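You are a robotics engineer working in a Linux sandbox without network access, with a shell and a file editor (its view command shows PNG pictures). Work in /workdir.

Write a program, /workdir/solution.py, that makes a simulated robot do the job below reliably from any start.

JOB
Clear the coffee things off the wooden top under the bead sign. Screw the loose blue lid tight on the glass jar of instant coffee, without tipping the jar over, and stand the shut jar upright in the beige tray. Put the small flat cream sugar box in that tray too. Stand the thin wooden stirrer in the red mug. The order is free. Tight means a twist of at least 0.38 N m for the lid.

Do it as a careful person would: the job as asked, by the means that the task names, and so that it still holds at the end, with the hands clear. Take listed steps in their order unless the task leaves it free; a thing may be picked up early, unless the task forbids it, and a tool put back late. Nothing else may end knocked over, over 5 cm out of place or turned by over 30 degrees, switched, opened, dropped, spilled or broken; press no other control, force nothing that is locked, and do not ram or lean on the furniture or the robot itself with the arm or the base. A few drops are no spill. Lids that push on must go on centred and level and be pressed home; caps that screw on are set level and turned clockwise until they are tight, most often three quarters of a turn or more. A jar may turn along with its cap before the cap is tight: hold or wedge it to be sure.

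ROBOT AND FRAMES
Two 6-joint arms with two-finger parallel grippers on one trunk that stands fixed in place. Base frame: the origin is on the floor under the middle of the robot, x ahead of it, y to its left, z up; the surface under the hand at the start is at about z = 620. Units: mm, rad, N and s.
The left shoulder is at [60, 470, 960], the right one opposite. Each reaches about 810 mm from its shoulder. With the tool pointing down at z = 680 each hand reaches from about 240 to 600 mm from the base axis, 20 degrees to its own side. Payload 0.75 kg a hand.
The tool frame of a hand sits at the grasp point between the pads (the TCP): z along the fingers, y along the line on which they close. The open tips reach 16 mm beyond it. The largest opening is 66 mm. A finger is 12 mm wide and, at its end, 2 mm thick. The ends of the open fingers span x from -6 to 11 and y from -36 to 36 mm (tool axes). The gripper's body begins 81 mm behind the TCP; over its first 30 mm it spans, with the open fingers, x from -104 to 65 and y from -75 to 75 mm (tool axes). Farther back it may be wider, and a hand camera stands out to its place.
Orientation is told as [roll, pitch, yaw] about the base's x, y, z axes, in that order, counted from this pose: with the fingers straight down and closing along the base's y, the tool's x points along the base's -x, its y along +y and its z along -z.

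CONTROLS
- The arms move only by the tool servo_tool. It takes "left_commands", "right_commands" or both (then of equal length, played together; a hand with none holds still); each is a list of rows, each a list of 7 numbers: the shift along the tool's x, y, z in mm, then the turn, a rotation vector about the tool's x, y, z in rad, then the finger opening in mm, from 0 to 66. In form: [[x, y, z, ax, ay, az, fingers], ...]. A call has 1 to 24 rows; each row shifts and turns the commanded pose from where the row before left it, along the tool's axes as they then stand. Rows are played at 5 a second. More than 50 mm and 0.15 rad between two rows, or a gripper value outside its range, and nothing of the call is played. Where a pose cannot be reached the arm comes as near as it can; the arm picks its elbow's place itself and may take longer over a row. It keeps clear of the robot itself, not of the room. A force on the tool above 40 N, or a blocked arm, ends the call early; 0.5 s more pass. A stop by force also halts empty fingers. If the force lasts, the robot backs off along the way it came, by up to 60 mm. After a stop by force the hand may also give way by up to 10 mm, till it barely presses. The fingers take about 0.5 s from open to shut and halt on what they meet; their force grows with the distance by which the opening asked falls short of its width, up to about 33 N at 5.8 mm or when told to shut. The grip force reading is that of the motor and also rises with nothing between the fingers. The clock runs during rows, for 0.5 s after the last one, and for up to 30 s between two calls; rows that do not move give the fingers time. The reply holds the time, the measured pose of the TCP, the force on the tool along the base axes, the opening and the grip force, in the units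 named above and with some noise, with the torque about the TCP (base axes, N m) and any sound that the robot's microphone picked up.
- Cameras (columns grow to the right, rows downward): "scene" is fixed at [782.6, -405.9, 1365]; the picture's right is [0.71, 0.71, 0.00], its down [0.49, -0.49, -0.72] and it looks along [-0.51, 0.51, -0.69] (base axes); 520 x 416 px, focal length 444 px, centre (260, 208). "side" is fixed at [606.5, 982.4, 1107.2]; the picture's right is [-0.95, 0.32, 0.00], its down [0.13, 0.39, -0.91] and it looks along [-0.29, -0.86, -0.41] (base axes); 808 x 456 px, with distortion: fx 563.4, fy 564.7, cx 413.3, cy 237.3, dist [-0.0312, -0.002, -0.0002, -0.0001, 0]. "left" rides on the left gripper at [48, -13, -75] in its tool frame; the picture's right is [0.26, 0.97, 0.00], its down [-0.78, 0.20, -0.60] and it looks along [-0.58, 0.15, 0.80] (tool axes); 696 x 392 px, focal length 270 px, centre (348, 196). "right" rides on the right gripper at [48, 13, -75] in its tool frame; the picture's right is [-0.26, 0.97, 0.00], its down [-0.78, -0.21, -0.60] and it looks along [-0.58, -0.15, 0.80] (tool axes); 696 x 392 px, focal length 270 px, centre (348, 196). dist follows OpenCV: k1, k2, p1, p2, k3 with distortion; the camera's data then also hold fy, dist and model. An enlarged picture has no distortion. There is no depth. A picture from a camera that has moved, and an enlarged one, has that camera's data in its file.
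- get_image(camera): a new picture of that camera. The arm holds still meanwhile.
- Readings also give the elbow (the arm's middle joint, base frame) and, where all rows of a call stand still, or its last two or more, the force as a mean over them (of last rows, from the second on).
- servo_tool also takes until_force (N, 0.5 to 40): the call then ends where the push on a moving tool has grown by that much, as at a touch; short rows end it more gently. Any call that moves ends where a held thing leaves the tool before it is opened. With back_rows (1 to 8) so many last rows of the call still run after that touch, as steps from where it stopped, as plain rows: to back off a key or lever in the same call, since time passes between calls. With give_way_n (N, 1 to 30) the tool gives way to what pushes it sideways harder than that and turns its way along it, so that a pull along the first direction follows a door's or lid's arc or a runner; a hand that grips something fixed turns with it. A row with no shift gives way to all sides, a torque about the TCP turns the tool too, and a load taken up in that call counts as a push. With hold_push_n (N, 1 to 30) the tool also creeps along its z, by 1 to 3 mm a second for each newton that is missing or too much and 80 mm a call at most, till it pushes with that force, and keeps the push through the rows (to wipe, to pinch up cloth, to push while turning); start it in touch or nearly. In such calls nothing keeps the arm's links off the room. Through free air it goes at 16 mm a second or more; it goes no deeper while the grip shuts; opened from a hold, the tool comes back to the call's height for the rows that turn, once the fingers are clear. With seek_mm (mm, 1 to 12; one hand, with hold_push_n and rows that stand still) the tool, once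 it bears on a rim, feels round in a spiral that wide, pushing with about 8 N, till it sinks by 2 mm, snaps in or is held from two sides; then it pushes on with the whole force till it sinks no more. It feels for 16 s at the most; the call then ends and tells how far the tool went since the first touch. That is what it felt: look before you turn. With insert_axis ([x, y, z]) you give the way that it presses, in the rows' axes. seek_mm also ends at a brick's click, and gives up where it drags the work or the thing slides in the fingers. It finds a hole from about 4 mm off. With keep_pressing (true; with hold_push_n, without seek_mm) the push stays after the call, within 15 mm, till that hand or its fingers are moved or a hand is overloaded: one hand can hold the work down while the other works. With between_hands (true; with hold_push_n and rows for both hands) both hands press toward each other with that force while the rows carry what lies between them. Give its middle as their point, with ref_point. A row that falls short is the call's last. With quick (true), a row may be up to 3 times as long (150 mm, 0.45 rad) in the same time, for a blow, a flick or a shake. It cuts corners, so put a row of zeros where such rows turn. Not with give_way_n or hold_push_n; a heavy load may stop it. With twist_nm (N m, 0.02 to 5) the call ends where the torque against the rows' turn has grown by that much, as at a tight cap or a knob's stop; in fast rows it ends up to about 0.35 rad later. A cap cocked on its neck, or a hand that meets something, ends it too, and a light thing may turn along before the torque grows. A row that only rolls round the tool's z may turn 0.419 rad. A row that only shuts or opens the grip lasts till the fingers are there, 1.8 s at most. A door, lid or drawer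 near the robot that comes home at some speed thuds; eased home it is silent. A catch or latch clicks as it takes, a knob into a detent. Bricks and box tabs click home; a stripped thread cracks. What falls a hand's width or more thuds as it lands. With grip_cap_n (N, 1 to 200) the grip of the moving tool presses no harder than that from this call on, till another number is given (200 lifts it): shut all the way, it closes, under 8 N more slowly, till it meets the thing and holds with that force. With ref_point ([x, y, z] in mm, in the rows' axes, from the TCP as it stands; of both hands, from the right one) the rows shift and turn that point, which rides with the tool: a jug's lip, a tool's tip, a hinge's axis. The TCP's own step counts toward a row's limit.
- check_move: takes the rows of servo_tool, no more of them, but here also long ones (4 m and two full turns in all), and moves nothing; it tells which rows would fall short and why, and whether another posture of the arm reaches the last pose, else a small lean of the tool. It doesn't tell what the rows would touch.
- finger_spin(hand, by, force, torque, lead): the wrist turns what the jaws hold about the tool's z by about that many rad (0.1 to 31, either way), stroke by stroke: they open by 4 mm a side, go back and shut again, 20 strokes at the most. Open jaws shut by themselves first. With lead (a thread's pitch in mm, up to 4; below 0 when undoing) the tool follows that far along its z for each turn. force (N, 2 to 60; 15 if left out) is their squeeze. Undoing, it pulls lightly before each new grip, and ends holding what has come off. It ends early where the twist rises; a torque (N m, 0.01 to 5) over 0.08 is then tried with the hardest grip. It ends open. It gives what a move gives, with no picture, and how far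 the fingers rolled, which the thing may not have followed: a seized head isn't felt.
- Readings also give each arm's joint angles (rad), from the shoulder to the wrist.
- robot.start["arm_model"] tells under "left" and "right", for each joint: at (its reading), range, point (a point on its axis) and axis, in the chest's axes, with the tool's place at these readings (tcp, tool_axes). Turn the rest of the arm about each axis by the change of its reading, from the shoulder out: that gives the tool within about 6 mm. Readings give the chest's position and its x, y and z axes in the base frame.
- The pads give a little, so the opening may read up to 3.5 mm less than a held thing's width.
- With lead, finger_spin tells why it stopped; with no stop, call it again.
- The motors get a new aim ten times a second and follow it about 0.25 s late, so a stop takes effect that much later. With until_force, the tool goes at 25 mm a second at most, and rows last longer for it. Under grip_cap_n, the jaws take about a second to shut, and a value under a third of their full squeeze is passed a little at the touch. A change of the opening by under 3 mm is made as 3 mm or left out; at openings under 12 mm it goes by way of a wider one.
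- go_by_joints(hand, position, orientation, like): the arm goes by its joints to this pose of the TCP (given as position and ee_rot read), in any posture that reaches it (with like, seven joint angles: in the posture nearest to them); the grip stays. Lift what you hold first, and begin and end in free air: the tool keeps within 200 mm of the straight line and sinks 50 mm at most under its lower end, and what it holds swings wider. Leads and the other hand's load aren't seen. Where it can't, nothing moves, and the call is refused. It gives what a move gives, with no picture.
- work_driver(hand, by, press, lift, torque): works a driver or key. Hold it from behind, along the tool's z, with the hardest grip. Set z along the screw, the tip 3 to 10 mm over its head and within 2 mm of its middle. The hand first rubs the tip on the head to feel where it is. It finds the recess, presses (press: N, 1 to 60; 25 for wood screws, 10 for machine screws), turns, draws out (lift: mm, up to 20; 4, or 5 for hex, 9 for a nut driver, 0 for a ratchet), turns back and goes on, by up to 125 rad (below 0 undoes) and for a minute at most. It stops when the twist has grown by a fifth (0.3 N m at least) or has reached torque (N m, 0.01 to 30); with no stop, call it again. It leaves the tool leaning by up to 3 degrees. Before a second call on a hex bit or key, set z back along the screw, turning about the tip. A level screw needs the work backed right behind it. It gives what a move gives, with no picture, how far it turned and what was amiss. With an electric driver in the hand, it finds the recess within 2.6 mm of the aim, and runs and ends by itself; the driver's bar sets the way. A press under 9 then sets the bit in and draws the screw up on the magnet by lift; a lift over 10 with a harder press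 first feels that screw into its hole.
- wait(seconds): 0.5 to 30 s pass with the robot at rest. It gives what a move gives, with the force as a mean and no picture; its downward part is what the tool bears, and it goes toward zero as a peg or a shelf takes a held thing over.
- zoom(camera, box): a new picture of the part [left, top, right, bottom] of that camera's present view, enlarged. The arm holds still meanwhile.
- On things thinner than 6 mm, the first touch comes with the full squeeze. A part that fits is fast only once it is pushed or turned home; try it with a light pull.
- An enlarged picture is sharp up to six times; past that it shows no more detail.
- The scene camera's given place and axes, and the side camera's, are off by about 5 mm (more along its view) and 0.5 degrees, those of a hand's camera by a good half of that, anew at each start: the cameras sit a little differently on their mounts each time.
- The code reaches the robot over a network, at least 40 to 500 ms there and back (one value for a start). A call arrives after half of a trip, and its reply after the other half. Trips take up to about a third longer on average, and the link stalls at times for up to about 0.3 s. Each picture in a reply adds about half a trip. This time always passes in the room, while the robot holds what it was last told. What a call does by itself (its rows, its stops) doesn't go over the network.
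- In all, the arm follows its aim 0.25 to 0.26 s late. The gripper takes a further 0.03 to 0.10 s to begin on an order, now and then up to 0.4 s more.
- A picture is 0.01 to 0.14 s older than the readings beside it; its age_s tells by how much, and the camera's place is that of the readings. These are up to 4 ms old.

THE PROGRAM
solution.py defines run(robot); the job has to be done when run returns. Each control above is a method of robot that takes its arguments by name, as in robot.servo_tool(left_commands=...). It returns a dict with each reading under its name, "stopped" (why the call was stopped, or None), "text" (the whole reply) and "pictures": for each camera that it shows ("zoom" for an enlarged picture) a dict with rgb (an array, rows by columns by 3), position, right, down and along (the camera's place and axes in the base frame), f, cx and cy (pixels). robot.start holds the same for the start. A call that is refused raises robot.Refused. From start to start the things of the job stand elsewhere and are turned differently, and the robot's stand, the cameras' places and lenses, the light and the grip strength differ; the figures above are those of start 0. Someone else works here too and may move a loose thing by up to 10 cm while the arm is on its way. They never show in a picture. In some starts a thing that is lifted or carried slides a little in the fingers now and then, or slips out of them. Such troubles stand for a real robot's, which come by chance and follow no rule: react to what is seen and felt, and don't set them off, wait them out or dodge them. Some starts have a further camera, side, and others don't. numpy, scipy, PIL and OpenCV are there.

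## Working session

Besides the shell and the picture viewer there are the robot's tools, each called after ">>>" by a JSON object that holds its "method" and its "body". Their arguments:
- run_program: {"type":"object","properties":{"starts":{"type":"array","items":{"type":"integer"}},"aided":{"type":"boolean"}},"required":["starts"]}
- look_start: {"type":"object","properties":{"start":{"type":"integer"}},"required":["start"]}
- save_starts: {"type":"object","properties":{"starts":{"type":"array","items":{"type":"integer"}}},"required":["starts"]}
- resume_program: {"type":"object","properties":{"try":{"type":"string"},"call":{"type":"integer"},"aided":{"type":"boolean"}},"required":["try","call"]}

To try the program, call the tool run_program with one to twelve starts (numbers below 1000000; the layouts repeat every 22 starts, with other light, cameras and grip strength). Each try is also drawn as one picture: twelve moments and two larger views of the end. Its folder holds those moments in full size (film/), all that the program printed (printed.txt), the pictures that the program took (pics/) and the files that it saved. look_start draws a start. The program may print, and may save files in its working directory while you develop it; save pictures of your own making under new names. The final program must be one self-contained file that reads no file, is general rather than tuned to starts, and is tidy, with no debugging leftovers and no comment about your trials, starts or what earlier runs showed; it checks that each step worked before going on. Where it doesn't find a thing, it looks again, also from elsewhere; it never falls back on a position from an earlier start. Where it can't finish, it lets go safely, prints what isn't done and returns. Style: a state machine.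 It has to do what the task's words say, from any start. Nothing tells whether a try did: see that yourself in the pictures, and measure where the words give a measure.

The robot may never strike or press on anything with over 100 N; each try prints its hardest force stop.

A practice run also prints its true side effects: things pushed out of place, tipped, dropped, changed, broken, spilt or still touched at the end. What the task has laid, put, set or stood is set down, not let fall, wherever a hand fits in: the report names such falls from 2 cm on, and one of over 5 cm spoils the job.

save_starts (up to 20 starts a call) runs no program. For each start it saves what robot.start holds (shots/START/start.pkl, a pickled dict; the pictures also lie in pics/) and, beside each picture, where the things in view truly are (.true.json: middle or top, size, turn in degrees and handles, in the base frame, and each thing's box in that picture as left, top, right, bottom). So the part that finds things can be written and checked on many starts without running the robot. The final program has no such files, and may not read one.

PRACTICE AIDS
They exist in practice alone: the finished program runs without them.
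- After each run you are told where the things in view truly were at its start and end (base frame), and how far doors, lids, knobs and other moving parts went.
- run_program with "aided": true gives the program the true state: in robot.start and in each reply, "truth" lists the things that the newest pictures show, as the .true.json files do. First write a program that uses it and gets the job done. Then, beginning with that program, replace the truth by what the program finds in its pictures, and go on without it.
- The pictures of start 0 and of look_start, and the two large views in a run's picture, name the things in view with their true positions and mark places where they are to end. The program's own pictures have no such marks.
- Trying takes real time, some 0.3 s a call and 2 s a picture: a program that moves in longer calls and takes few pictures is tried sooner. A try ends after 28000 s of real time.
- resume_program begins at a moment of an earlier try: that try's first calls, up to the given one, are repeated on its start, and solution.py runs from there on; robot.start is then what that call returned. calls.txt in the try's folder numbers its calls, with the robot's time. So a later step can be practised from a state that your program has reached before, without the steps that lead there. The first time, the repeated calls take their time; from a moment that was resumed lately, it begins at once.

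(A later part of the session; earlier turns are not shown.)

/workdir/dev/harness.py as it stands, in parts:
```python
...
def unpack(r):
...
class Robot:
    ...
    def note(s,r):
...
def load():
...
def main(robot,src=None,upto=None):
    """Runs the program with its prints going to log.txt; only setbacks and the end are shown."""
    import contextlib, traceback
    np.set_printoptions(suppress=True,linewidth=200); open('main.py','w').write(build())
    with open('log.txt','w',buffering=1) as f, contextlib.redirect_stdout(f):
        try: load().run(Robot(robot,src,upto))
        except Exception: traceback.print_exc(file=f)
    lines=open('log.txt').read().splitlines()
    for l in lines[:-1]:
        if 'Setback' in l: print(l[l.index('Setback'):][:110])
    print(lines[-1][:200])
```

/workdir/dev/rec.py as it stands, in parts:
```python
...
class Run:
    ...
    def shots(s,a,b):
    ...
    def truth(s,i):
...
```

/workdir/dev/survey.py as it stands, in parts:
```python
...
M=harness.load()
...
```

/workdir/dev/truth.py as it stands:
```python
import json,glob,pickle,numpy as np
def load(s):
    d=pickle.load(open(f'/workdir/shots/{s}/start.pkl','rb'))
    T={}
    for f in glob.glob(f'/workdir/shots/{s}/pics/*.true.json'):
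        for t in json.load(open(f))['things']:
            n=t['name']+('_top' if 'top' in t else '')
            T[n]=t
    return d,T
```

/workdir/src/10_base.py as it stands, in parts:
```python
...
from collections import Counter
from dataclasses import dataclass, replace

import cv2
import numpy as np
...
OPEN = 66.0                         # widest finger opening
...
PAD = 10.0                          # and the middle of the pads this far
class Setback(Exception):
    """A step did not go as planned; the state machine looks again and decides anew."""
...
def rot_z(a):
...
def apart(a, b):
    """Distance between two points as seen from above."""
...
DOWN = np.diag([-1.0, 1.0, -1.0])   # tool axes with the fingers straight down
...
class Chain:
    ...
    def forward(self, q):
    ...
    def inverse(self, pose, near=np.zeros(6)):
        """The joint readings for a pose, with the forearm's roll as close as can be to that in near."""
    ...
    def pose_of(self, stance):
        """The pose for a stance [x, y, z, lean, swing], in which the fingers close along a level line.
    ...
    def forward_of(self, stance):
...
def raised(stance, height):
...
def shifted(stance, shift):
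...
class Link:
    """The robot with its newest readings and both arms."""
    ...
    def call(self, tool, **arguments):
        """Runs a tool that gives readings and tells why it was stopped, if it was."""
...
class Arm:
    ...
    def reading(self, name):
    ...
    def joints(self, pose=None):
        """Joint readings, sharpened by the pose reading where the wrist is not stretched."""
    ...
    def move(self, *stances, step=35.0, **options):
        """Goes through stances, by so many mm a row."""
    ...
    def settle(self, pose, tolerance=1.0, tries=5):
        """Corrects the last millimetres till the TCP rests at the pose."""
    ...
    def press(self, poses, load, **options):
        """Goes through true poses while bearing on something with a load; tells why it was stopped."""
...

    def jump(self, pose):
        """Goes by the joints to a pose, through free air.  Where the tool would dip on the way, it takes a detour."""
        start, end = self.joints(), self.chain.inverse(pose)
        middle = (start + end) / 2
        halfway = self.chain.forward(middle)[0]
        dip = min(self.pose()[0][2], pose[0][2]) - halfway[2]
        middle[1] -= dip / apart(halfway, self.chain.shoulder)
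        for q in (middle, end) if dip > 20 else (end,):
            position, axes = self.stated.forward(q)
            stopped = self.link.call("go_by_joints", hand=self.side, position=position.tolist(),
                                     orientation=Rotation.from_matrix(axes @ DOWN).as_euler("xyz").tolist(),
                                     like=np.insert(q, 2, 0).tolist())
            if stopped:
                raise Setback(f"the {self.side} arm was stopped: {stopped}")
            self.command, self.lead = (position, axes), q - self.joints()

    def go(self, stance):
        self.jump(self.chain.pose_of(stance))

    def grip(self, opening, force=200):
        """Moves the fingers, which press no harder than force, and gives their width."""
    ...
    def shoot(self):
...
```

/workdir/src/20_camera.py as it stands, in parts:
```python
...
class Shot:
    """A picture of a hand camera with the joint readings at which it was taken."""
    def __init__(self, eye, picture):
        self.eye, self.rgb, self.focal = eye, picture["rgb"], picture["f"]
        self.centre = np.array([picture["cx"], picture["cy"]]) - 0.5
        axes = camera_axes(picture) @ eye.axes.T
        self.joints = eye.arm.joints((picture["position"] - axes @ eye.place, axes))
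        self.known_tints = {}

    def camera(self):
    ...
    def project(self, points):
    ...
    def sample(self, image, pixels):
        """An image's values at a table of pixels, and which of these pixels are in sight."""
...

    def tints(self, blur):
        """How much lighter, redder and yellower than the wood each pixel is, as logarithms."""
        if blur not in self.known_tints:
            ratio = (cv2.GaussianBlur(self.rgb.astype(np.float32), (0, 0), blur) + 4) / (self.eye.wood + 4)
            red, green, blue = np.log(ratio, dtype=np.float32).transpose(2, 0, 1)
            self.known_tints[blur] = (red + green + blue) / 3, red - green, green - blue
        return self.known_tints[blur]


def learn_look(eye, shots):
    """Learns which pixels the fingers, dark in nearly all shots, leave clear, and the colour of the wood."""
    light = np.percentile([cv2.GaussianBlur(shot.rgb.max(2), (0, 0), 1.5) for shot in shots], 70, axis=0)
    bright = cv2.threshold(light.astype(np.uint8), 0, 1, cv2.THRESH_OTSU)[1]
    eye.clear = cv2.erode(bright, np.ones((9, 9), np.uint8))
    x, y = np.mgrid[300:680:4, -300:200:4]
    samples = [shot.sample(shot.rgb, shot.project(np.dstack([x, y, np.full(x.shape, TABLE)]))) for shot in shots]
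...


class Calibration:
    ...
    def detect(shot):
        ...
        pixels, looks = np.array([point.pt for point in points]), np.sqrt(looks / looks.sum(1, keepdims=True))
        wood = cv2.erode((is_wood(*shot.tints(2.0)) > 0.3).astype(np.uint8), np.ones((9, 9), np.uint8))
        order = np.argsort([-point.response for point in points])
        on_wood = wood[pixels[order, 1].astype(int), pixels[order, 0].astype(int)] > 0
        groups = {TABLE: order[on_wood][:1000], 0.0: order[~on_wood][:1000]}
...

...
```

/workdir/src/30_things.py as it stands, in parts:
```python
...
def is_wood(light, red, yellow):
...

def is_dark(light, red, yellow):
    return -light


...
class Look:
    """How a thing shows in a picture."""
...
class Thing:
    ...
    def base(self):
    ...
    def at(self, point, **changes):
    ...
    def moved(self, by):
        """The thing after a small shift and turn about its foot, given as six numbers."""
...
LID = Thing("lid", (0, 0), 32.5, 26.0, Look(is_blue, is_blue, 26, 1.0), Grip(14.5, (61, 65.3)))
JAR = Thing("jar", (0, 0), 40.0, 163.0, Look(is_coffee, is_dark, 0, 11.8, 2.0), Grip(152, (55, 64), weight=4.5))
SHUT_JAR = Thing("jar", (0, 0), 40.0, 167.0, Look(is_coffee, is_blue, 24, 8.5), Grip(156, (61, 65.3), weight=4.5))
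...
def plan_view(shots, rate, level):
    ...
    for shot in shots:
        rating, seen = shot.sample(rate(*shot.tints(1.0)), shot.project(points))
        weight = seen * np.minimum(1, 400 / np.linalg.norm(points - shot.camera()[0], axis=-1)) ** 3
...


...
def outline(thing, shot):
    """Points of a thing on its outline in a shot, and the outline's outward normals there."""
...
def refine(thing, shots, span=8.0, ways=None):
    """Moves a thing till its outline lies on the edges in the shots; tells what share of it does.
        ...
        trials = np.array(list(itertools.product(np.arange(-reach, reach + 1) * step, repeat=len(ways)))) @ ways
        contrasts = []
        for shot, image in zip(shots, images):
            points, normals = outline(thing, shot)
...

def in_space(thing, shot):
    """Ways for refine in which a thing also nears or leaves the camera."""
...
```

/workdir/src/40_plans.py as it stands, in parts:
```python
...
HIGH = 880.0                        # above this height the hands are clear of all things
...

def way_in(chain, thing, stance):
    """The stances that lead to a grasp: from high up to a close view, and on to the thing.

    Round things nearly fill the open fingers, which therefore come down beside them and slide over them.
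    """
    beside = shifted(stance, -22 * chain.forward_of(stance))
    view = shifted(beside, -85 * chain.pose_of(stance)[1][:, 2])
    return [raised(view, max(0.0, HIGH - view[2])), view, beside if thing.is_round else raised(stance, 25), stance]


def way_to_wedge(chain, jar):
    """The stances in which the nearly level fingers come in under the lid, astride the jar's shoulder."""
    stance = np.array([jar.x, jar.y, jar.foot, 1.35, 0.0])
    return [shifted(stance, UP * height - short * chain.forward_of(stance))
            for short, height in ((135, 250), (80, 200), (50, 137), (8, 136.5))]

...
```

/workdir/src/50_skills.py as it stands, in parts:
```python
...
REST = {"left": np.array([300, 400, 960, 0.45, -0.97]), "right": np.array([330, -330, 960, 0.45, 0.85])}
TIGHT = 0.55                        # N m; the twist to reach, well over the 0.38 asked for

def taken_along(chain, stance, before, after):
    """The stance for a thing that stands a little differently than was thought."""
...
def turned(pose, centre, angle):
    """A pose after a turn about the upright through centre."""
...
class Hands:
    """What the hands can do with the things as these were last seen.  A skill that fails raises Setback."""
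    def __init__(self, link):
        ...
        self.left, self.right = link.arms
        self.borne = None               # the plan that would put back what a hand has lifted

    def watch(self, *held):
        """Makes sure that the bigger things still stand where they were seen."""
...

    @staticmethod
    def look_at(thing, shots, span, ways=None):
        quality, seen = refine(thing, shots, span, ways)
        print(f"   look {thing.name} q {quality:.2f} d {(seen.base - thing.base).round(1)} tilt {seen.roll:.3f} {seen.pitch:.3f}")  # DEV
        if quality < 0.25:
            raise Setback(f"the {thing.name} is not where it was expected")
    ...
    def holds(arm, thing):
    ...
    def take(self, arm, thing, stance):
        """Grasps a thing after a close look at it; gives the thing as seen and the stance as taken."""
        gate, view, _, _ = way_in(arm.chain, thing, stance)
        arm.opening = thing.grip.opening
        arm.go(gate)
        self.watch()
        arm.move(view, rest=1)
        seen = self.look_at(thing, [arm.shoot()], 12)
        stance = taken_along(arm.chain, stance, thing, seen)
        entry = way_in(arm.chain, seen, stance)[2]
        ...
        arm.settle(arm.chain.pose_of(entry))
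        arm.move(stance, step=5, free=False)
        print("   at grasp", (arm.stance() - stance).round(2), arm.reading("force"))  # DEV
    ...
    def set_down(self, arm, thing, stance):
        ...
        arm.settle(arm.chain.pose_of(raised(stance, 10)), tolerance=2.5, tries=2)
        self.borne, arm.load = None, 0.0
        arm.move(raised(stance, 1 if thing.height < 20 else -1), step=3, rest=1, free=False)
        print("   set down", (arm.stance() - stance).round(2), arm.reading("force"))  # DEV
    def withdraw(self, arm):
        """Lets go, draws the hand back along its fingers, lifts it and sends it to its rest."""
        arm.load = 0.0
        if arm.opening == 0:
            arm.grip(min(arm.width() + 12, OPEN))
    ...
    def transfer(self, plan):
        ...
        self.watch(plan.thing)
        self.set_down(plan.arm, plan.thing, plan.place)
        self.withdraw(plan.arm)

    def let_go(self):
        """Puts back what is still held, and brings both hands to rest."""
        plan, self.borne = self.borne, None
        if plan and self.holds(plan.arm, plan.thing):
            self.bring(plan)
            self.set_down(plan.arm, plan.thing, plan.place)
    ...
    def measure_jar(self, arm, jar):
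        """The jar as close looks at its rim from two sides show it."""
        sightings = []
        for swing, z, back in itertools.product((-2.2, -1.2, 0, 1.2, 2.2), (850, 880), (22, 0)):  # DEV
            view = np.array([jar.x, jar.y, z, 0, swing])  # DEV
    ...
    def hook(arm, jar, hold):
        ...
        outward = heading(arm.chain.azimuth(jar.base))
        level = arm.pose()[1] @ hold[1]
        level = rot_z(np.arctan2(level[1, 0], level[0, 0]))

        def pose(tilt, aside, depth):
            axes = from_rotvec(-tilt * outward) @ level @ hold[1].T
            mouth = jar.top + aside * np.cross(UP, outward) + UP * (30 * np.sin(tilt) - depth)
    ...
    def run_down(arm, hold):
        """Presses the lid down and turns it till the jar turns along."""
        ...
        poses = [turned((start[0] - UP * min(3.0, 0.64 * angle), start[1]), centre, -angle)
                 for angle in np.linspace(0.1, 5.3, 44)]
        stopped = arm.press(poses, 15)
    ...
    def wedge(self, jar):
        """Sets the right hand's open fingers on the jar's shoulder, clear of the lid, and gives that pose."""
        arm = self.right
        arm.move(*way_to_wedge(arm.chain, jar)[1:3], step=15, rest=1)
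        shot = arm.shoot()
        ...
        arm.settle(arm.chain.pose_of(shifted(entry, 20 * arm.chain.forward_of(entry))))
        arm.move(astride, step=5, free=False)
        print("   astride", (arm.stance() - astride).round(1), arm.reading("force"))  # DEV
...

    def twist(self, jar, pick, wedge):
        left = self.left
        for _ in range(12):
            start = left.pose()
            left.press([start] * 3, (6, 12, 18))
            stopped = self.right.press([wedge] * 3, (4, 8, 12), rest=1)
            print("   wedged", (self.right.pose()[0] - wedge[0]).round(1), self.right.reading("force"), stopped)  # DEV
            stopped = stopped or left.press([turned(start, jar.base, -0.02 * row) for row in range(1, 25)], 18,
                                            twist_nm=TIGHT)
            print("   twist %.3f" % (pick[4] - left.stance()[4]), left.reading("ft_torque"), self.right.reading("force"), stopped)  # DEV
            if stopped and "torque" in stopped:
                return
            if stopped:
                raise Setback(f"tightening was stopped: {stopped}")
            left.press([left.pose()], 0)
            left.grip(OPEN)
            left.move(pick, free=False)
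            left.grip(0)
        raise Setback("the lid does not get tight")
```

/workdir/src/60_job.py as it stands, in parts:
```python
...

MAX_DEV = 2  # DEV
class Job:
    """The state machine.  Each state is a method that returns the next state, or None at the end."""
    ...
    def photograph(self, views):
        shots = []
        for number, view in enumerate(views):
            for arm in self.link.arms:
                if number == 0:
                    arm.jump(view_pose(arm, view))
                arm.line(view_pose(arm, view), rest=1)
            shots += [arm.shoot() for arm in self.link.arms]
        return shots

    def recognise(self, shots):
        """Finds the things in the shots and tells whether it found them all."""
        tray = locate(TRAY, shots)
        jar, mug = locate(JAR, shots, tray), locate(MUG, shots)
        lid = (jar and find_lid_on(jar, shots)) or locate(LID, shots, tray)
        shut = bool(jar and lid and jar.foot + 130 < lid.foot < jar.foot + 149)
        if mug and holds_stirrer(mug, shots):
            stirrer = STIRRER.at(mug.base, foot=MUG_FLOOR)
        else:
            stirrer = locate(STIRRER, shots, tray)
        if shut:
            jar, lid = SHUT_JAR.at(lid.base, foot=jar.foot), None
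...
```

View /workdir/dev/t.png

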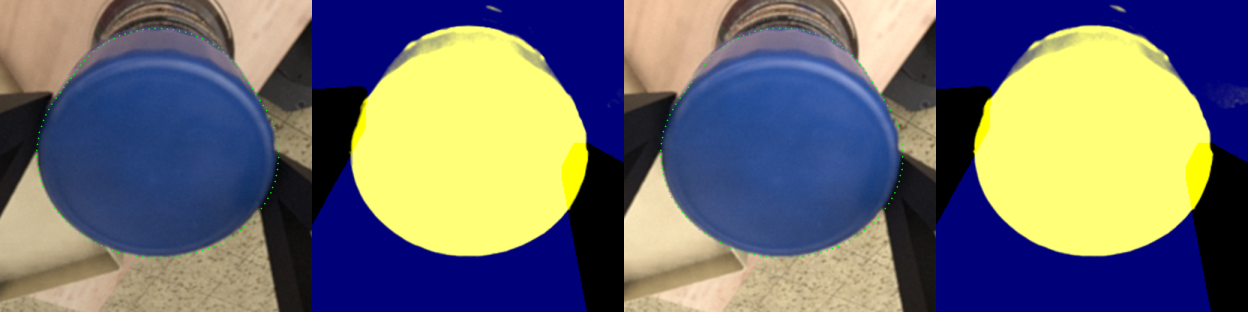

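```bash
cd /workdir; python3 - <<'E'
p='src/30_things.py'; s=open(p).read()
old=s[s.index("        contrasts = []\n"):s.index("def in_space")]
new='''        contrasts, in_sight = [], []
        for shot, image in zip(shots, images):
            points, normals = outline(thing, shot)
            pixels = shot.project(points + trials[:, None, :3] + np.cross(trials[:, None, 3:], points - thing.base))
            scale = shot.focal / np.linalg.norm(thing.top - shot.camera()[0])
            across = normals * max(1.5, max(step, thing.look.line) * scale)
            (inner, on, outer), seen = zip(*(shot.sample(image, pixels + side * across) for side in (-1, 0, 1)))
            contrasts.append(np.minimum(on - np.maximum(inner, outer), 0.4) if thing.look.line else inner - outer)
            in_sight.append(np.all(seen, axis=0))
        contrast, in_sight = np.hstack(contrasts), np.hstack(in_sight)
        best = (contrast * in_sight).sum(1).argmax()
        thing, step, reach = thing.moved(trials[best]), step / 3, 3
    return float((contrast[best, in_sight[best]] > 0.12).sum() / max(in_sight[best].sum(), 60)), thing


'''
s=s.replace(old,new); open(p,'w').write(s)
E
cd dev; cat > t_rim.py <<'E'
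from rec import *
import itertools,sys
def views(run):
    R=Run(run); out=[]
    idx=[i for i,(n,kw,r) in enumerate(R.rec) if n=='get_image']
    # the run of 22 left pictures in a row
    L=[R.rec[i][1]['camera']=='left' for i in idx]
    for k in range(len(L)):
        if all(L[k:k+22]) and len(L[k:k+22])==22: break
    else: return None
    S=[R.shot(i) for i in idx[k:k+22]]
    return S,R.truth(idx[k])['coffee jar']['centre']
def fit(j,shots,f,img,span=10,r=28.2,w=2.0):
    step=span/10; reach=10
    a=np.arange(120)*np.pi/60; d=np.c_[np.cos(a),np.sin(a),0*a]
    while step>0.1:
        tr=np.array([(x,y,0) for x,y in itertools.product(np.arange(-reach,reach+1)*step,repeat=2)]); C=[]
        for s in shots:
            im=img(*s.tints(0.7)).astype(np.float32)
            v,seen=zip(*(s.sample(im,s.project(j.top+tr[:,None]+d*(r+k*max(w,step)))) for k in(-1,0,1)))
            C.append(f(*v)*np.all(seen,0))
        C=np.hstack(C); b=C.sum(1).argmax(); j=j.at(j.base+tr[b]); step/=3; reach=3
    return (C[b]>0.12).mean(),j
dark=lambda l,r,y:-l
grey=lambda l,r,y:-2*r-1.5*y
both=lambda l,r,y:-l-2*r-1.5*y
V={'now':(lambda i,o,u:np.minimum(o-np.maximum(i,u),.4),dark),
   'clip':(lambda i,o,u:np.clip(o-np.maximum(i,u),0,.4),dark),
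   'clip2':(lambda i,o,u:np.clip(o-np.maximum(i,u),0,.2),dark),
   'grey':(lambda i,o,u:np.clip(o-np.maximum(i,u),-.1,.3),grey),
   'both':(lambda i,o,u:np.clip(o-np.maximum(i,u),0,.4),both),
   'red':(lambda i,o,u:np.clip(o-np.maximum(i,u),-.1,.3),lambda l,r,y:-4*r),
   }
if __name__=='__main__':
  for run in sys.argv[1:]:
    S,c=views(run); j=M.JAR.at(c)
    print('>',run,c)
    for name,(f,img) in V.items():
        j0=fit(j,S,f,img,14)[1]; F=[fit(j0.at(j0.base+[3.3,-2.6,0]),[s],f,img) for s in S]
        E=np.array([M.apart(x[1].base,j0.base) for x in F]); Q=np.array([x[0] for x in F])
        print('> %6s'%name,j0.base[:2].round(1),'err',' '.join('%.1f'%e for e in E),'q %.2f %.2f'%(Q.min(),np.median(Q)))
E
python3 t_rim.py 043_start2 043_start4 | grep '>'; python3 t_hold.py | grep '>'
```

```text
> 043_start2 [373.0, 114.0, 701.0]
>    now [377.7 114.2] err 3.9 0.5 13.6 0.4 0.3 0.3 0.3 0.3 0.6 0.4 0.6 0.3 0.5 0.6 0.8 0.3 0.6 0.5 0.2 0.5 0.5 0.5 q 0.23 0.58
>   clip [377.5 114. ] err 14.6 0.6 13.8 9.2 3.6 0.5 3.3 0.5 0.6 0.4 0.6 0.2 0.4 0.5 0.6 0.2 0.5 0.6 0.3 10.6 0.5 0.3 q 0.28 0.55
>  clip2 [377.5 114.2] err 14.3 0.6 13.8 1.4 3.2 0.2 3.0 0.3 0.3 0.2 0.3 0.1 0.4 0.5 0.6 0.2 0.6 0.9 0.4 0.8 0.3 0.2 q 0.34 0.61
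>   grey [377.4 113.7] err 0.4 0.3 0.4 0.3 0.2 0.2 0.4 0.1 0.2 0.2 0.4 0.3 0.6 0.3 1.7 0.4 0.7 0.1 0.9 0.2 0.5 0.9 q 0.07 0.20
>   both [377.5 114. ] err 0.5 0.3 1.4 1.1 0.2 0.3 0.6 0.5 0.6 0.2 0.6 0.2 0.3 0.5 0.5 0.1 0.4 0.4 0.1 0.3 0.5 0.3 q 0.33 0.69
>    red [377.2 113.7] err 0.3 0.3 0.4 0.3 0.2 0.2 0.3 0.1 0.2 0.3 0.2 0.2 0.5 0.4 0.9 0.6 0.4 0.2 0.9 0.2 0.2 12.9 q 0.06 0.28
> 043_start4 [407.0, 98.0, 701.0]
>    now [408.2  97.8] err 0.5 0.7 0.3 0.7 0.6 0.7 0.4 0.7 0.9 0.5 0.5 0.4 1.0 0.5 0.9 0.6 0.9 0.8 0.7 1.1 0.6 1.1 q 0.39 0.64
>   clip [408.4  97.7] err 4.6 0.3 0.8 0.5 0.6 0.7 0.6 0.9 1.2 0.7 0.9 0.6 1.0 0.3 0.9 0.4 0.7 0.6 0.5 0.9 0.9 0.9 q 0.32 0.63
>  clip2 [408.2  98. ] err 0.4 0.6 0.3 0.9 0.3 0.5 0.2 0.3 0.7 0.2 0.4 0.4 1.1 0.7 1.0 0.7 0.9 1.1 0.8 1.1 0.4 1.2 q 0.42 0.65
>   grey [407.8  97.4] err 0.5 1.0 0.3 0.4 0.4 0.6 0.3 0.4 0.4 0.2 0.3 0.3 0.1 0.3 0.7 0.2 0.3 0.5 0.2 0.7 0.3 0.5 q 0.18 0.30
>   both [408.1  97.7] err 0.3 0.6 0.4 1.1 0.5 0.7 0.7 0.7 1.1 0.4 0.7 0.3 0.7 0.3 0.6 0.3 0.7 0.6 0.5 1.0 0.8 0.9 q 0.55 0.75
>    red [407.8  97.4] err 0.4 0.8 0.3 0.4 0.4 0.6 0.3 0.4 0.7 0.2 0.5 0.4 0.2 0.3 0.8 0.4 0.3 0.4 0.1 0.6 0.5 0.5 q 0.18 0.34
> 043_start2 211 tilt fit 0.75 0.10 [ 0.1 -0.3 25.4] plain 1.00 [ 0.4 -0.4 25.2]
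> 043_start2 213 tilt fit 0.79 0.09 [ 0.2 -0.5 25.3] plain 1.00 [ 0.2 -0.5 25.2]
> 043_start2 301 tilt fit 0.91 0.01 [-1.  -0.2 25. ] plain 0.98 [-1.3  0.1 25.6]
> 043_start4 170 tilt fit 0.90 0.04 [-0.5  0.5 24.3] plain 1.00 [-0.4  0.3 24.1]
> 043_start4 172 tilt fit 0.83 0.09 [-0.4  0.2 24.4] plain 1.00 [-0.3  0.2 24.3]
> 043_start4 301 tilt fit 0.82 0.10 [ 0.  -0.1 24.3] plain 0.94 [ 0.2 -0.3 24.3]
```

```bash
cd /workdir/dev; cat > t_rim2.py <<'E'
from t_rim import *
V={}
for a,b,c,lo in [(1,2,1.5,0),(1,4,1.5,-.1),(.5,4,1.5,-.1),(.5,4,3,-.1),(.7,6,2,-.2),(.5,4,1.5,-1)]:
    V[f'{a},{b},{c},{lo}']=((lambda lo:lambda i,o,u:np.clip(o-np.maximum(i,u),lo,.4))(lo),(lambda a,b,c:lambda l,r,y:-a*l-b*r-c*y)(a,b,c))
for run in sys.argv[1:]:
    S,c=views(run); j=M.JAR.at(c)
    for name,(f,img) in V.items():
        j0=fit(j,S,f,img,14)[1]; F=[fit(j0.at(j0.base+[3.3,-2.6,0]),[s],f,img) for s in S]
        W=[fit(j0.at(j0.base+d),[s],f,img)[0] for s in S[::2] for d in([25,0,0],[-20,20,0],[0,-60,0])]
        E=np.array([M.apart(x[1].base,j0.base) for x in F]); Q=np.array([x[0] for x in F])
        print('> %16s'%name,j0.base[:2].round(1),'err med %.1f'%np.median(E),np.sort(E)[-4:].round(1),'q',np.sort(Q)[[0,1,2,11]].round(2),'wrong',np.sort(W)[-3:].round(2))
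E
python3 t_rim2.py 043_start2 043_start4 | grep '>'
```

```text
>        1,2,1.5,0 [377.5 114. ] err med 0.4 [0.6 0.6 1.1 1.4] q [0.32 0.39 0.43 0.69] wrong [0.13 0.2  0.22]
>     1,4,1.5,-0.1 [377.5 114. ] err med 0.3 [0.5 0.5 0.5 0.5] q [0.34 0.42 0.44 0.78] wrong [0.16 0.2  0.23]
>   0.5,4,1.5,-0.1 [377.5 113.8] err med 0.2 [0.4 0.4 0.5 0.5] q [0.28 0.3  0.44 0.66] wrong [0.19 0.22 0.23]
>     0.5,4,3,-0.1 [377.5 113.8] err med 0.3 [0.4 0.5 0.5 0.5] q [0.28 0.34 0.47 0.65] wrong [0.22 0.22 0.23]
>     0.7,6,2,-0.2 [377.4 113.8] err med 0.2 [0.3 0.4 0.4 0.5] q [0.33 0.33 0.5  0.77] wrong [0.22 0.22 0.23]
>     0.5,4,1.5,-1 [377.5 113.8] err med 0.2 [0.4 0.4 8.7 9.4] q [0.18 0.18 0.44 0.66] wrong [0.08 0.19 0.23]
>        1,2,1.5,0 [408.1  97.7] err med 0.7 [0.9 1.  1.1 1.1] q [0.55 0.57 0.6  0.76] wrong [0.22 0.23 0.26]
>     1,4,1.5,-0.1 [408.1  97.7] err med 0.6 [0.7 0.8 0.8 1. ] q [0.6  0.61 0.62 0.87] wrong [0.2  0.24 0.26]
>   0.5,4,1.5,-0.1 [408.1  97.5] err med 0.5 [0.7 0.7 0.8 0.9] q [0.4  0.52 0.62 0.72] wrong [0.22 0.22 0.24]
>     0.5,4,3,-0.1 [408.1  97.5] err med 0.5 [0.7 0.7 0.8 0.9] q [0.45 0.55 0.62 0.76] wrong [0.22 0.22 0.23]
>     0.7,6,2,-0.2 [408.1  97.5] err med 0.6 [0.7 0.7 0.7 0.9] q [0.5  0.64 0.65 0.8 ] wrong [0.23 0.25 0.27]
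>     0.5,4,1.5,-1 [408.1  97.5] err med 0.5 [0.7 0.7 0.8 0.9] q [0.4  0.52 0.62 0.72] wrong [0.08 0.2  0.22]
```

```bash
cd /workdir; python3 - <<'E'
def sub(p,*pairs):
    s=open(p).read()
    for a,b in pairs:
        if isinstance(a,tuple): a=s[s.index(a[0]):s.index(a[1],s.index(a[0]))]
        assert a in s,(p,a); s=s.replace(a,b)
    open(p,'w').write(s)
open('dev/edit.py','w').write('''def sub(p,*pairs):
    p='/workdir/src/'+p; s=open(p).read()
    for a,b in pairs:
        if isinstance(a,tuple): a=s[s.index(a[0]):s.index(a[1],s.index(a[0])) if a[1] else None]
        assert a in s,(p,a); s=s.replace(a,b)
    open(p,'w').write(s)
''')
sub('src/10_base.py',
("from dataclasses import dataclass, replace\n","from dataclasses import dataclass, replace\nfrom functools import cached_property\n"),
(("    def jump(self, pose):","    def go(self"),'''    def jump(self, pose):
        """Goes by the joints to a pose, through free air, in stages that keep the tool from dipping."""
        start, end = self.joints(), self.chain.inverse(pose)
        lowest = min(self.pose()[0][2], pose[0][2])
        for q in np.linspace(start, end, int(np.abs(end - start)[:5].max() / 0.8) + 2)[1:]:
            passing = self.chain.forward(q)[0]
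            q[1] -= max(lowest - passing[2], 0) / apart(passing, self.chain.shoulder)
            position, axes = self.stated.forward(q)
            stopped = self.link.call("go_by_joints", hand=self.side, position=position.tolist(),
                                     orientation=Rotation.from_matrix(axes @ DOWN).as_euler("xyz").tolist(),
                                     like=np.insert(q, 2, 0).tolist())
            if stopped:
                raise Setback(f"the {self.side} arm was stopped: {stopped}")
            self.command, self.lead = (position, axes), q - self.joints()

'''))
sub('src/20_camera.py',
("        self.known_tints = {}\n",""),
(("    def tints(self, blur):","def learn_look"),'''    @cached_property
    def tints(self):
        """How much lighter, redder and yellower than the wood each pixel is, as logarithms."""
        ratio = (cv2.GaussianBlur(self.rgb.astype(np.float32), (0, 0), 0.9) + 4) / (self.eye.wood + 4)
        red, green, blue = np.log(ratio, dtype=np.float32).transpose(2, 0, 1)
        return (red + green + blue) / 3, red - green, green - blue


'''),
("        wood = cv2.erode((is_wood(*shot.tints(2.0)) > 0.3).astype(np.uint8), np.ones((9, 9), np.uint8))\n",
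 "        wood = is_wood(*(cv2.GaussianBlur(tint, (0, 0), 1.8) for tint in shot.tints)) > 0.3\n        wood = cv2.erode(wood.astype(np.uint8), np.ones((9, 9), np.uint8))\n"))
sub('src/30_things.py',
(".tints(1.0)",".tints"),(".tints(0.7)",".tints"),
("def is_dark(light, red, yellow):\n    return -light","def greyness(light, red, yellow):\n    \"\"\"An open scale, on which the rim of the glass stands out against both wood and coffee.\"\"\"\n    return -light - 4 * red - 1.5 * yellow"),
("Look(is_coffee, is_dark,","Look(is_coffee, greyness,"),
("np.minimum(on - np.maximum(inner, outer), 0.4)","(on - np.maximum(inner, outer)).clip(-0.1, 0.4)"))
sub('src/40_plans.py',
(("def way_in(","def way_to_wedge"),'''def way_in(chain, thing, stance):
    """The stances that lead to a grasp: from high up to two close views, and on to the thing.

    Round things nearly fill the open fingers, which therefore come down beside them and slide over them.
    """
    beside = shifted(stance, -22 * chain.forward_of(stance))
    view = shifted(beside, -85 * chain.pose_of(stance)[1][:, 2])
    gate = raised(view, max(0.0, HIGH - view[2]))
    if thing.is_round:
        return [gate, view, raised(beside, 32), beside, stance]
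    return [gate, view, raised(stance, 25), raised(stance, 18), stance]


'''),
("((135, 250), (80, 200), (50, 137), (8, 136.5))","((135, 250), (80, 200), (50, 136), (8, 136))"))
sub('src/50_skills.py',
("TIGHT = 0.55 ","TIGHT = 0.58 "),
("if quality < 0.25:","if quality < 0.4:"),
(("        gate, view, _, _ = way_in","        arm.move(stance, step=5"),'''        gate, view = way_in(arm.chain, thing, stance)[:2]
        arm.opening = thing.grip.opening
        arm.go(gate)
        self.watch()
        arm.move(view, rest=1)
        seen = self.look_at(thing, [arm.shoot()], 12)
        stance = taken_along(arm.chain, stance, thing, seen)
        hover, entry = way_in(arm.chain, seen, stance)[2:4]
        arm.move(hover, step=20, rest=1)
        if apart(self.look_at(seen, [arm.shoot()], 8).base, seen.base) > 4:
            raise Setback(f"the {thing.name} has been moved")
        arm.move(entry, step=12)
        arm.settle(arm.chain.pose_of(entry))
'''),
("        if plan and self.holds(plan.arm, plan.thing):\n","        if plan:\n            plan.arm.grip(0, plan.thing.grip.force)\n        if plan and self.holds(plan.arm, plan.thing):\n"),
("        self.borne, arm.load = None, 0.0\n","        arm.load = 0.0\n"),
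("        self.set_down(plan.arm, plan.thing, plan.place)\n        self.withdraw(plan.arm)\n","        self.set_down(plan.arm, plan.thing, plan.place)\n        self.watch(plan.thing)\n        self.borne = None\n        self.withdraw(plan.arm)\n"),
("        self.borne = None\n        self.run_down(arm, hold)\n","        self.watch()\n        self.run_down(arm, hold)\n        self.borne = None\n"),
(("        sightings = []\n","    @staticmethod\n    def hook"),'''        shots = []
        for swing in (0.0, 1.6):
            view = np.array([jar.x, jar.y, HIGH, 0, swing])
            arm.go(shifted(view, -22 * arm.chain.forward_of(view)))
            shots.append(arm.shoot())
        return self.look_at(jar, shots, 12)

    def measure_hold(self, arm):
        """The middle of the held lid's mouth, in the tool's axes."""
        shot = arm.shoot()
        position, axes = arm.pose()
        mouth = position + (PAD + LID.grip.height) * axes[:, 2]
        lid = LID.at(mouth, foot=mouth[2])
        lid = self.look_at(lid, [shot], 9, in_space(lid, shot))
        print("   hold", (axes.T @ (lid.base - position)).round(1))  # DEV
        if np.linalg.norm(lid.base - mouth) > 7:
            raise Setback("the lid has slid in the fingers")
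        return axes.T @ (lid.base - position)

'''),
("""        level = arm.pose()[1] @ hold[1]
        level = rot_z(np.arctan2(level[1, 0], level[0, 0]))
""","""        upright = arm.chain.pose_of(arm.stance() * [1, 1, 1, 0, 1])[1]
"""),
("@ level @ hold[1].T","@ upright"),("hold[0]","hold"),
("np.linspace(0.1, 5.3, 44)","np.linspace(0.1, 4.7, 40)"),
(("        arm.move(*way_to_wedge(arm.chain, jar)[1:3]","        arm.move(astride, step=5"),'''        _, near, entry, astride = way_to_wedge(arm.chain, jar)
        close = shifted(entry, 20 * arm.chain.forward_of(entry))
        arm.move(near, entry, step=15, rest=1)
        print("   right sees", (refine(jar, [arm.shoot()], 6, np.eye(6)[:3])[1].base - jar.base).round(1))  # DEV
        arm.move(close, step=7)
        arm.settle(arm.chain.pose_of(close), tolerance=0.7)
        print("   close", (arm.stance() - close).round(1), arm.reading("force"))  # DEV
'''),
(("    def twist(self",None),'''    def twist(self, jar, pick, wedge):
        """Turns the lid, stroke by stroke, till the twist has stopped it twice running."""
        left, stops = self.left, 0
        for _ in range(14):
            start = left.pose()
            left.press([start] * 3, (6, 12, 18))
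            stopped = self.right.press([wedge] * 3, (4, 8, 12), rest=1)
            print("   wedged", (self.right.pose()[0] - wedge[0]).round(1), self.right.reading("force"), stopped)  # DEV
            turn = [turned(start, jar.base, -0.02 * row) for row in range(1, 9 if stops else 25)]
            stopped = stopped or left.press(turn, 18, twist_nm=TIGHT)
            print("   twist %.3f" % (pick[4] - left.stance()[4]), left.reading("ft_torque"), self.right.reading("force"), (stopped or "")[:50])  # DEV
            if stopped and "torque" not in stopped:
                raise Setback(f"tightening was stopped: {stopped}")
            stops = stops + 1 if stopped else 0
            if stops == 2:
                return
            if not stopped:
                left.press([left.pose()], 0)
                left.grip(OPEN)
                left.move(pick, free=False)
                left.grip(0)
        raise Setback("the lid does not get tight")
'''))
sub('src/60_job.py',("MAX_DEV = 2","MAX_DEV = 5"))
E
cat dev/survey.py dev/t_rec.py dev/fmt.sh
```

```text
import sys; sys.path.insert(0,'/workdir/dev')
import harness, numpy as np, pickle, os, time
np.set_printoptions(precision=2,suppress=True,linewidth=200)
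M=harness.load()
def load(run,fresh=False):
    robot=harness.Robot(None,run); link=M.Link(robot); shots=[]
    for k,view in enumerate(M.VIEWS):
        for arm in link.arms:
            pose=M.view_pose(arm,view)
            if k==0: arm.jump(pose)
            arm.line(pose,rest=1)
        shots+=[arm.shoot() for arm in link.arms]
    for arm in link.arms: M.learn_look(arm.eye,[s for s in shots if s.eye is arm.eye])
    f=f'/workdir/runs/{run}/cal.pkl'
    if fresh or not os.path.exists(f):
        t=time.time(); C=M.Calibration(link.arms,shots); share=C.apply(); print(run,'pairs',len(C.pairs),'share %.2f'%share,'t %.1f'%(time.time()-t))
        for a in link.arms: print('   ',a.side,(a.chain.offset*1e3).round(1),(a.chain.shoulder-a.stated.shoulder).round(1),(a.chain.stand[:2,2]*1e3).round(0),a.eye.error[:3].round(1),(a.eye.error[3:]*1e3).round(1))
        pickle.dump(C.unknowns,open(f,'wb'))
    for arm,p in zip(link.arms,pickle.load(open(f,'rb')).reshape(2,-1)): arm.chain,arm.eye.error=M.Chain(arm.side,p[:11]),p[11:]
    return link,shots,robot.truth
if __name__=='__main__':
    for s in range(11): load(f'039_start{s}',True)
from close import *
for s in range(11):
    link,shots,T=load(f'039_start{s}'); J=M.Job.__new__(M.Job); J.hands=M.Hands(link); t=time.time()
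    ok=J.recognise(shots[:8]); print(s,ok,'%.0fs'%(time.time()-t),'handle err %.0f'%np.degrees(M.wrap(J.things['handle'].yaw-np.radians(T['mug']['yaw']))), [round(M.apart(J.things[k.name].base,true_thing(k,T).base)) if k.name in J.things else None for k in KINDS])
grep -v '^  *left \[\|^  *right \[\|pairs' | awk '{printf "%s", $0; if ($0 ~ /^[0-9]/) print ""}' | sed 's/score //g; s/quality //g; s/\[[ 0-9.-]*\]\([ 0-9]\)/ \1/g; s/   */ /g; s/ 620 / /g; s/None, //g; s/, None//g'Traceback (most recent call last):
  File "<stdin>", line 66, in <module>
  File "<stdin>", line 4, in sub
TypeError: index() argument 1 must be str, not None
```

```bash
cd /workdir/dev; python3 - <<'E'
from edit import sub
sub('50_skills.py',
("TIGHT = 0.55 ","TIGHT = 0.58 "),
("if quality < 0.25:","if quality < 0.4:"),
(("        gate, view, _, _ = way_in","        arm.move(stance, step=5"),'''        gate, view = way_in(arm.chain, thing, stance)[:2]
        arm.opening = thing.grip.opening
        arm.go(gate)
        self.watch()
        arm.move(view, rest=1)
        seen = self.look_at(thing, [arm.shoot()], 12)
        stance = taken_along(arm.chain, stance, thing, seen)
        hover, entry = way_in(arm.chain, seen, stance)[2:4]
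        arm.move(hover, step=20, rest=1)
        if apart(self.look_at(seen, [arm.shoot()], 8).base, seen.base) > 4:
            raise Setback(f"the {thing.name} has been moved")
        arm.move(entry, step=12)
        arm.settle(arm.chain.pose_of(entry))
'''),
("        if plan and self.holds(plan.arm, plan.thing):\n","        if plan:\n            plan.arm.grip(0, plan.thing.grip.force)\n        if plan and self.holds(plan.arm, plan.thing):\n"),
("        self.borne, arm.load = None, 0.0\n","        arm.load = 0.0\n"),
("        self.set_down(plan.arm, plan.thing, plan.place)\n        self.withdraw(plan.arm)\n","        self.set_down(plan.arm, plan.thing, plan.place)\n        self.watch(plan.thing)\n        self.borne = None\n        self.withdraw(plan.arm)\n"),
("        self.borne = None\n        self.run_down(arm, hold)\n","        self.watch()\n        self.borne = None\n        self.run_down(arm, hold)\n"),
(("        sightings = []\n","    @staticmethod\n    def hook"),'''        shots = []
        for swing in (0.0, 1.6):
            view = np.array([jar.x, jar.y, HIGH, 0, swing])
            arm.go(shifted(view, -22 * arm.chain.forward_of(view)))
            shots.append(arm.shoot())
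        return self.look_at(jar, shots, 12)

    def measure_hold(self, arm):
        """The middle of the held lid's mouth, in the tool's axes."""
        shot = arm.shoot()
        position, axes = arm.pose()
        mouth = position + (PAD + LID.grip.height) * axes[:, 2]
        lid = LID.at(mouth, foot=mouth[2])
        lid = self.look_at(lid, [shot], 9, in_space(lid, shot))
        print("   hold", (axes.T @ (lid.base - position)).round(1))  # DEV
        if np.linalg.norm(lid.base - mouth) > 7:
            raise Setback("the lid has slid in the fingers")
        return axes.T @ (lid.base - position)

'''),
("""        level = arm.pose()[1] @ hold[1]
        level = rot_z(np.arctan2(level[1, 0], level[0, 0]))
""","""        upright = arm.chain.pose_of(arm.stance() * [1, 1, 1, 0, 1])[1]
"""),
("@ level @ hold[1].T","@ upright"),("hold[0]","hold"),
("np.linspace(0.1, 5.3, 44)","np.linspace(0.1, 4.7, 40)"),
(("        arm.move(*way_to_wedge(arm.chain, jar)[1:3]","        arm.move(astride, step=5"),'''        _, near, entry, astride = way_to_wedge(arm.chain, jar)
        close = shifted(entry, 20 * arm.chain.forward_of(entry))
        arm.move(near, entry, step=15, rest=1)
        print("   right sees", (refine(jar, [arm.shoot()], 6, np.eye(6)[:3])[1].base - jar.base).round(1))  # DEV
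        arm.move(close, step=7)
        arm.settle(arm.chain.pose_of(close), tolerance=0.7)
        print("   close", (arm.stance() - close).round(1), arm.reading("force"))  # DEV
'''),
(("    def twist(self",None),'''    def twist(self, jar, pick, wedge):
        """Turns the lid, stroke by stroke, till the twist has stopped it twice running."""
        left, stops = self.left, 0
        for _ in range(14):
            start = left.pose()
            left.press([start] * 3, (6, 12, 18))
            stopped = self.right.press([wedge] * 3, (4, 8, 12), rest=1)
            print("   wedged", (self.right.pose()[0] - wedge[0]).round(1), self.right.reading("force"), stopped)  # DEV
            turn = [turned(start, jar.base, -0.02 * row) for row in range(1, 9 if stops else 25)]
            stopped = stopped or left.press(turn, 18, twist_nm=TIGHT)
            print("   twist %.3f" % (pick[4] - left.stance()[4]), left.reading("ft_torque"), self.right.reading("force"), (stopped or "")[:50])  # DEV
            if stopped and "torque" not in stopped:
                raise Setback(f"tightening was stopped: {stopped}")
            stops = stops + 1 if stopped else 0
            if stops == 2:
                return
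            if not stopped:
                left.press([left.pose()], 0)
                left.grip(OPEN)
                left.move(pick, free=False)
                left.grip(0)
        raise Setback("the lid does not get tight")
'''))
sub('60_job.py',("MAX_DEV = 2","MAX_DEV = 5"))
s=open('survey.py').read()
a=s.index("    robot=harness.Robot(None,run)"); b=s.index("    for arm in link.arms: M.learn_look")
s=s[:a]+'''    robot=harness.Robot(None,run); link=M.Link(robot); shots=[]
    for n,kw,r in robot.old[1:]:
        robot.note(r)
        if n=='get_image': shots.append(M.Shot(getattr(link,kw['camera']).eye,harness.unpack(r)['pictures'][kw['camera']]))
        else: link.reply=r
        if len(shots)==16: break
'''+s[b:]
open('survey.py','w').write(s)
s=open('harness.py').read()
s=s.replace("    np.set_printoptions(suppress=True,linewidth=200); open","    cv2.setNumThreads(1); np.set_printoptions(suppress=True,linewidth=200); open")
s=s.replace("    lines=open('log.txt')","    import resource; open('mem.txt','w').write(str(resource.getrusage(0)))\n    lines=open('log.txt')")
open('harness.py','w').write(s)
E
/usr/bin/time -v python3 -c "
from survey import *
link,shots,T=load('039_start3',True); J=M.Job.__new__(M.Job); J.hands=M.Hands(link); J.recognise(shots)" 2>&1 | grep 'Maximum res\|User time\|score\|pairs'; python3 t_rec.py | bash fmt.sh
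```

```text
 tray 0.88 0.91 jar 0.51 1.00 mug 0.47 0.71 lid on jar 0.10 lid 0.76 0.96 in mug stirrer 0.88 0.97 sugar box 0.82 0.99 0 True 4s handle err 2 [1, 2, 2, 3, 2, 3]
 tray 0.89 0.94 jar 0.59 1.00 mug 0.56 0.85 lid on jar 0.20 lid 0.71 0.89 in mug stirrer 0.93 1.00 sugar box 0.87 1.00 1 True 4s handle err 1 [4, 5, 3, 5, 2, 8]
 tray 0.89 0.94 jar 0.64 1.00 mug 0.52 0.78 lid on jar 0.07 lid 0.81 0.94 in mug stirrer 0.91 1.00 sugar box 0.75 0.97 2 True 4s handle err 2 [5, 5, 8, 4, 6, 4]
 tray 0.88 0.97 jar 0.63 1.00 mug 0.55 0.82 lid on jar 0.10 lid 0.66 0.80 in mug stirrer 0.88 1.00 sugar box 0.85 1.00 3 True 3s handle err -4 [4, 4, 6, 2, 7, 4]
 tray 0.89 0.92 jar 0.65 1.00 mug 0.56 0.81 lid on jar 0.02 lid 0.80 0.95 in mug stirrer 0.96 1.00 sugar box 0.83 1.00 4 True 4s handle err 2 [2, 4, 6, 2, 3, 2]
 tray 0.90 0.95 jar 0.55 1.00 mug 0.43 0.84 lid on jar 0.26 lid 0.77 0.98 in mug stirrer 0.81 0.97 sugar box 0.80 0.98 5 True 4s handle err 0 [6, 6, 11, 9, 8, 12]
 tray 0.90 0.98 jar 0.64 1.00 mug 0.50 0.74 lid on jar 0.02 lid 0.80 1.00 in mug stirrer 0.94 1.00 sugar box 0.92 0.99 6 True 4s handle err -4 [6, 11, 5, 7, 7, 5]
 tray 0.88 0.95 jar 0.53 1.00 mug 0.42 0.84 lid on jar 0.14 lid 0.69 0.89 in mug stirrer 0.72 1.00 sugar box 0.81 0.97 7 True 3s handle err 4 [5, 2, 3, 5, 5, 5]
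 tray 0.89 0.88 jar 0.64 1.00 mug 0.43 0.85 lid on jar 0.12 lid 0.76 0.94 in mug stirrer 0.92 1.00 sugar box 0.79 1.00 8 True 3s handle err -3 [7, 6, 9, 8, 8, 6]
 tray 0.89 1.00 jar 0.51 1.00 mug 0.44 0.84 lid on jar 0.05 lid 0.83 1.00 in mug stirrer 0.94 1.00 sugar box 0.70 0.91 9 True 3s handle err -1 [6, 4, 5, 6, 7, 4]
 tray 0.89 0.95 jar 0.62 1.00 mug 0.58 0.88 lid on jar 0.05 lid 0.81 1.00 in mug stirrer 0.91 1.00 sugar box 0.70 0.88 10 True 3s handle err 0 [3, 9, 8, 4, 6, 3]
```

```bash
cd /workdir/dev; python3 -c "
from survey import *
import resource
print(resource.getrusage(0).ru_maxrss)
link,shots,T=load('039_start3',True); print(resource.getrusage(0).ru_maxrss); J=M.Job.__new__(M.Job); J.hands=M.Hands(link); J.recognise(shots); print(resource.getrusage(0)[:3])" 2>&1 | grep -v 'score'; python3 - <<'E'
import sys; sys.path.insert(0,'/workdir/dev')
from t_rim import *
for run in ['043_start2','043_start4']:
    S,c=views(run); j=M.JAR.at(c); j0=M.refine(j,S[-2:],12)[1]
    F=[M.refine(j,[s],12) for s in S]; print('>',j0.base,' '.join('%.1f/%.2f'%(M.apart(f.base,j0.base),q) for q,f in F))
E
cat t_plan.py
```

```text
82288
039_start3 pairs 10502 share 0.84 t 6.4
    left [ 31.7   6.4   6.6 -54.1 -37.6 -58.1] [-1.2  1.7  1.9] [-8. -3.] [-1.5  3.8  1.7] [ 5.7 -4.4  0.5]
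    right [-17.5  -0.5  -5.9  27.3  70.3   4.5] [ 1.2 -1.7 -2.3] [-1. -3.] [-0.5  0.   1.6] [-4.9 -0.4  0. ]
242912
   lid on jar quality 0.03 [296.1  85.1 755.1]
   in mug [0. 0. 0. 0. 0. 0. 0. 0.]
(17.414551, 0.467194, 280308)
> [377.4 114.  620. ] 0.5/0.42 0.3/0.72 0.3/0.29 0.4/0.51 0.2/0.57 0.1/0.83 0.1/0.52 0.3/0.67 0.2/0.82 0.1/0.98 0.3/0.75 0.1/0.88 0.2/0.81 0.6/0.82 0.3/0.72 0.3/0.83 0.3/0.64 0.4/0.86 0.1/0.39 0.3/0.84 0.2/0.80 0.2/0.66
> [407.93  97.87 620.  ] 0.4/0.66 0.7/0.81 0.7/0.56 0.7/0.70 0.3/0.58 0.7/0.90 0.7/0.58 0.4/0.69 0.4/0.87 0.0/0.99 0.3/0.73 0.1/0.97 0.8/0.95 0.5/0.92 0.6/0.89 0.5/0.88 0.8/0.82 1.0/0.90 0.8/0.67 1.1/0.91 0.5/0.78 0.9/0.84
from survey import *
import truth, types, sys
from test_find import true_thing
link=M.Link(harness.Robot(None,'039_start0'))
def world(s):
    d,T=truth.load(s)
    if 'finished work tray' not in T: T['finished work tray']=dict(centre=[420,350,640],yaw=20)
    W={k.name:true_thing(k,T) for k in (M.LID,M.JAR,M.MUG,M.BOX,M.STIRRER,M.TRAY)}
    m=W['mug']; W['handle']=M.HANDLE.at(m.base+57*M.heading(m.yaw),yaw=m.yaw)
    return W
def show(p): return f'{p.arm.side[0]} {p.thing.name[:3]} l{p.pick[3]:.1f} s{p.pick[4]:.1f}>{p.place[4]:.1f} h{p.lift:.0f} ({p.target.x:.0f},{p.target.y:.0f})'
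def best(W,f,ms=M.MARGINS):
    for m in ms:
        r=f(M.Planner(link,W,m))
        if r is not None: return m,r
    return 0,None
if __name__=='__main__':
  for s in (map(int,sys.argv[1:]) if sys.argv[1:] else range(22)):
    W=world(s); t=time.time(); out=[]
    m,p=best(W,lambda P:P.box_to_tray(),(24,12))
    if p: out.append(f'{m:.0f} '+show(p)); W[p.thing.name]=p.target
    for i in range(4):
        def step(P):
            if M.Planner(link,W,12).suits_capping(W['jar']):
                g=P.lid_grasp()
                if g is not None: return g
                r=P.lid_relay()
                if r: return r
            return P.jar_shift()
        m,p=best(W,step)
        if p is None: out.append('LID?'); break
        if isinstance(p,np.ndarray): out.append(f'{m:.0f} cap s{p[4]:.1f}'); break
        out.append(f'{m:.0f} '+show(p)); W[p.thing.name]=p.target
    W.pop('lid'); W['jar']=M.SHUT_JAR.at(W['jar'].base)
    m,p=best(W,lambda P:P.jar_to_tray()); out.append(f'{m:.0f} '+show(p) if p else 'STOW?'); W['jar']=p.target
    for i in range(3):
        if W['sugar box'].foot>620: break
        m,p=best(W,lambda P:P.box_to_tray() or P.box_relay())
        if not p: out.append('BOX?'); break
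        out.append(f'{m:.0f} '+show(p)); W[p.thing.name]=p.target
    m,p=best(W,lambda P:P.stirrer_to_mug()); out.append(f'{m:.0f} '+show(p)+f' L{p.place[3]:.2f}' if p else 'STIR?')
    print(s,' | '.join(out),'%.0fs'%(time.time()-t),flush=True)
```

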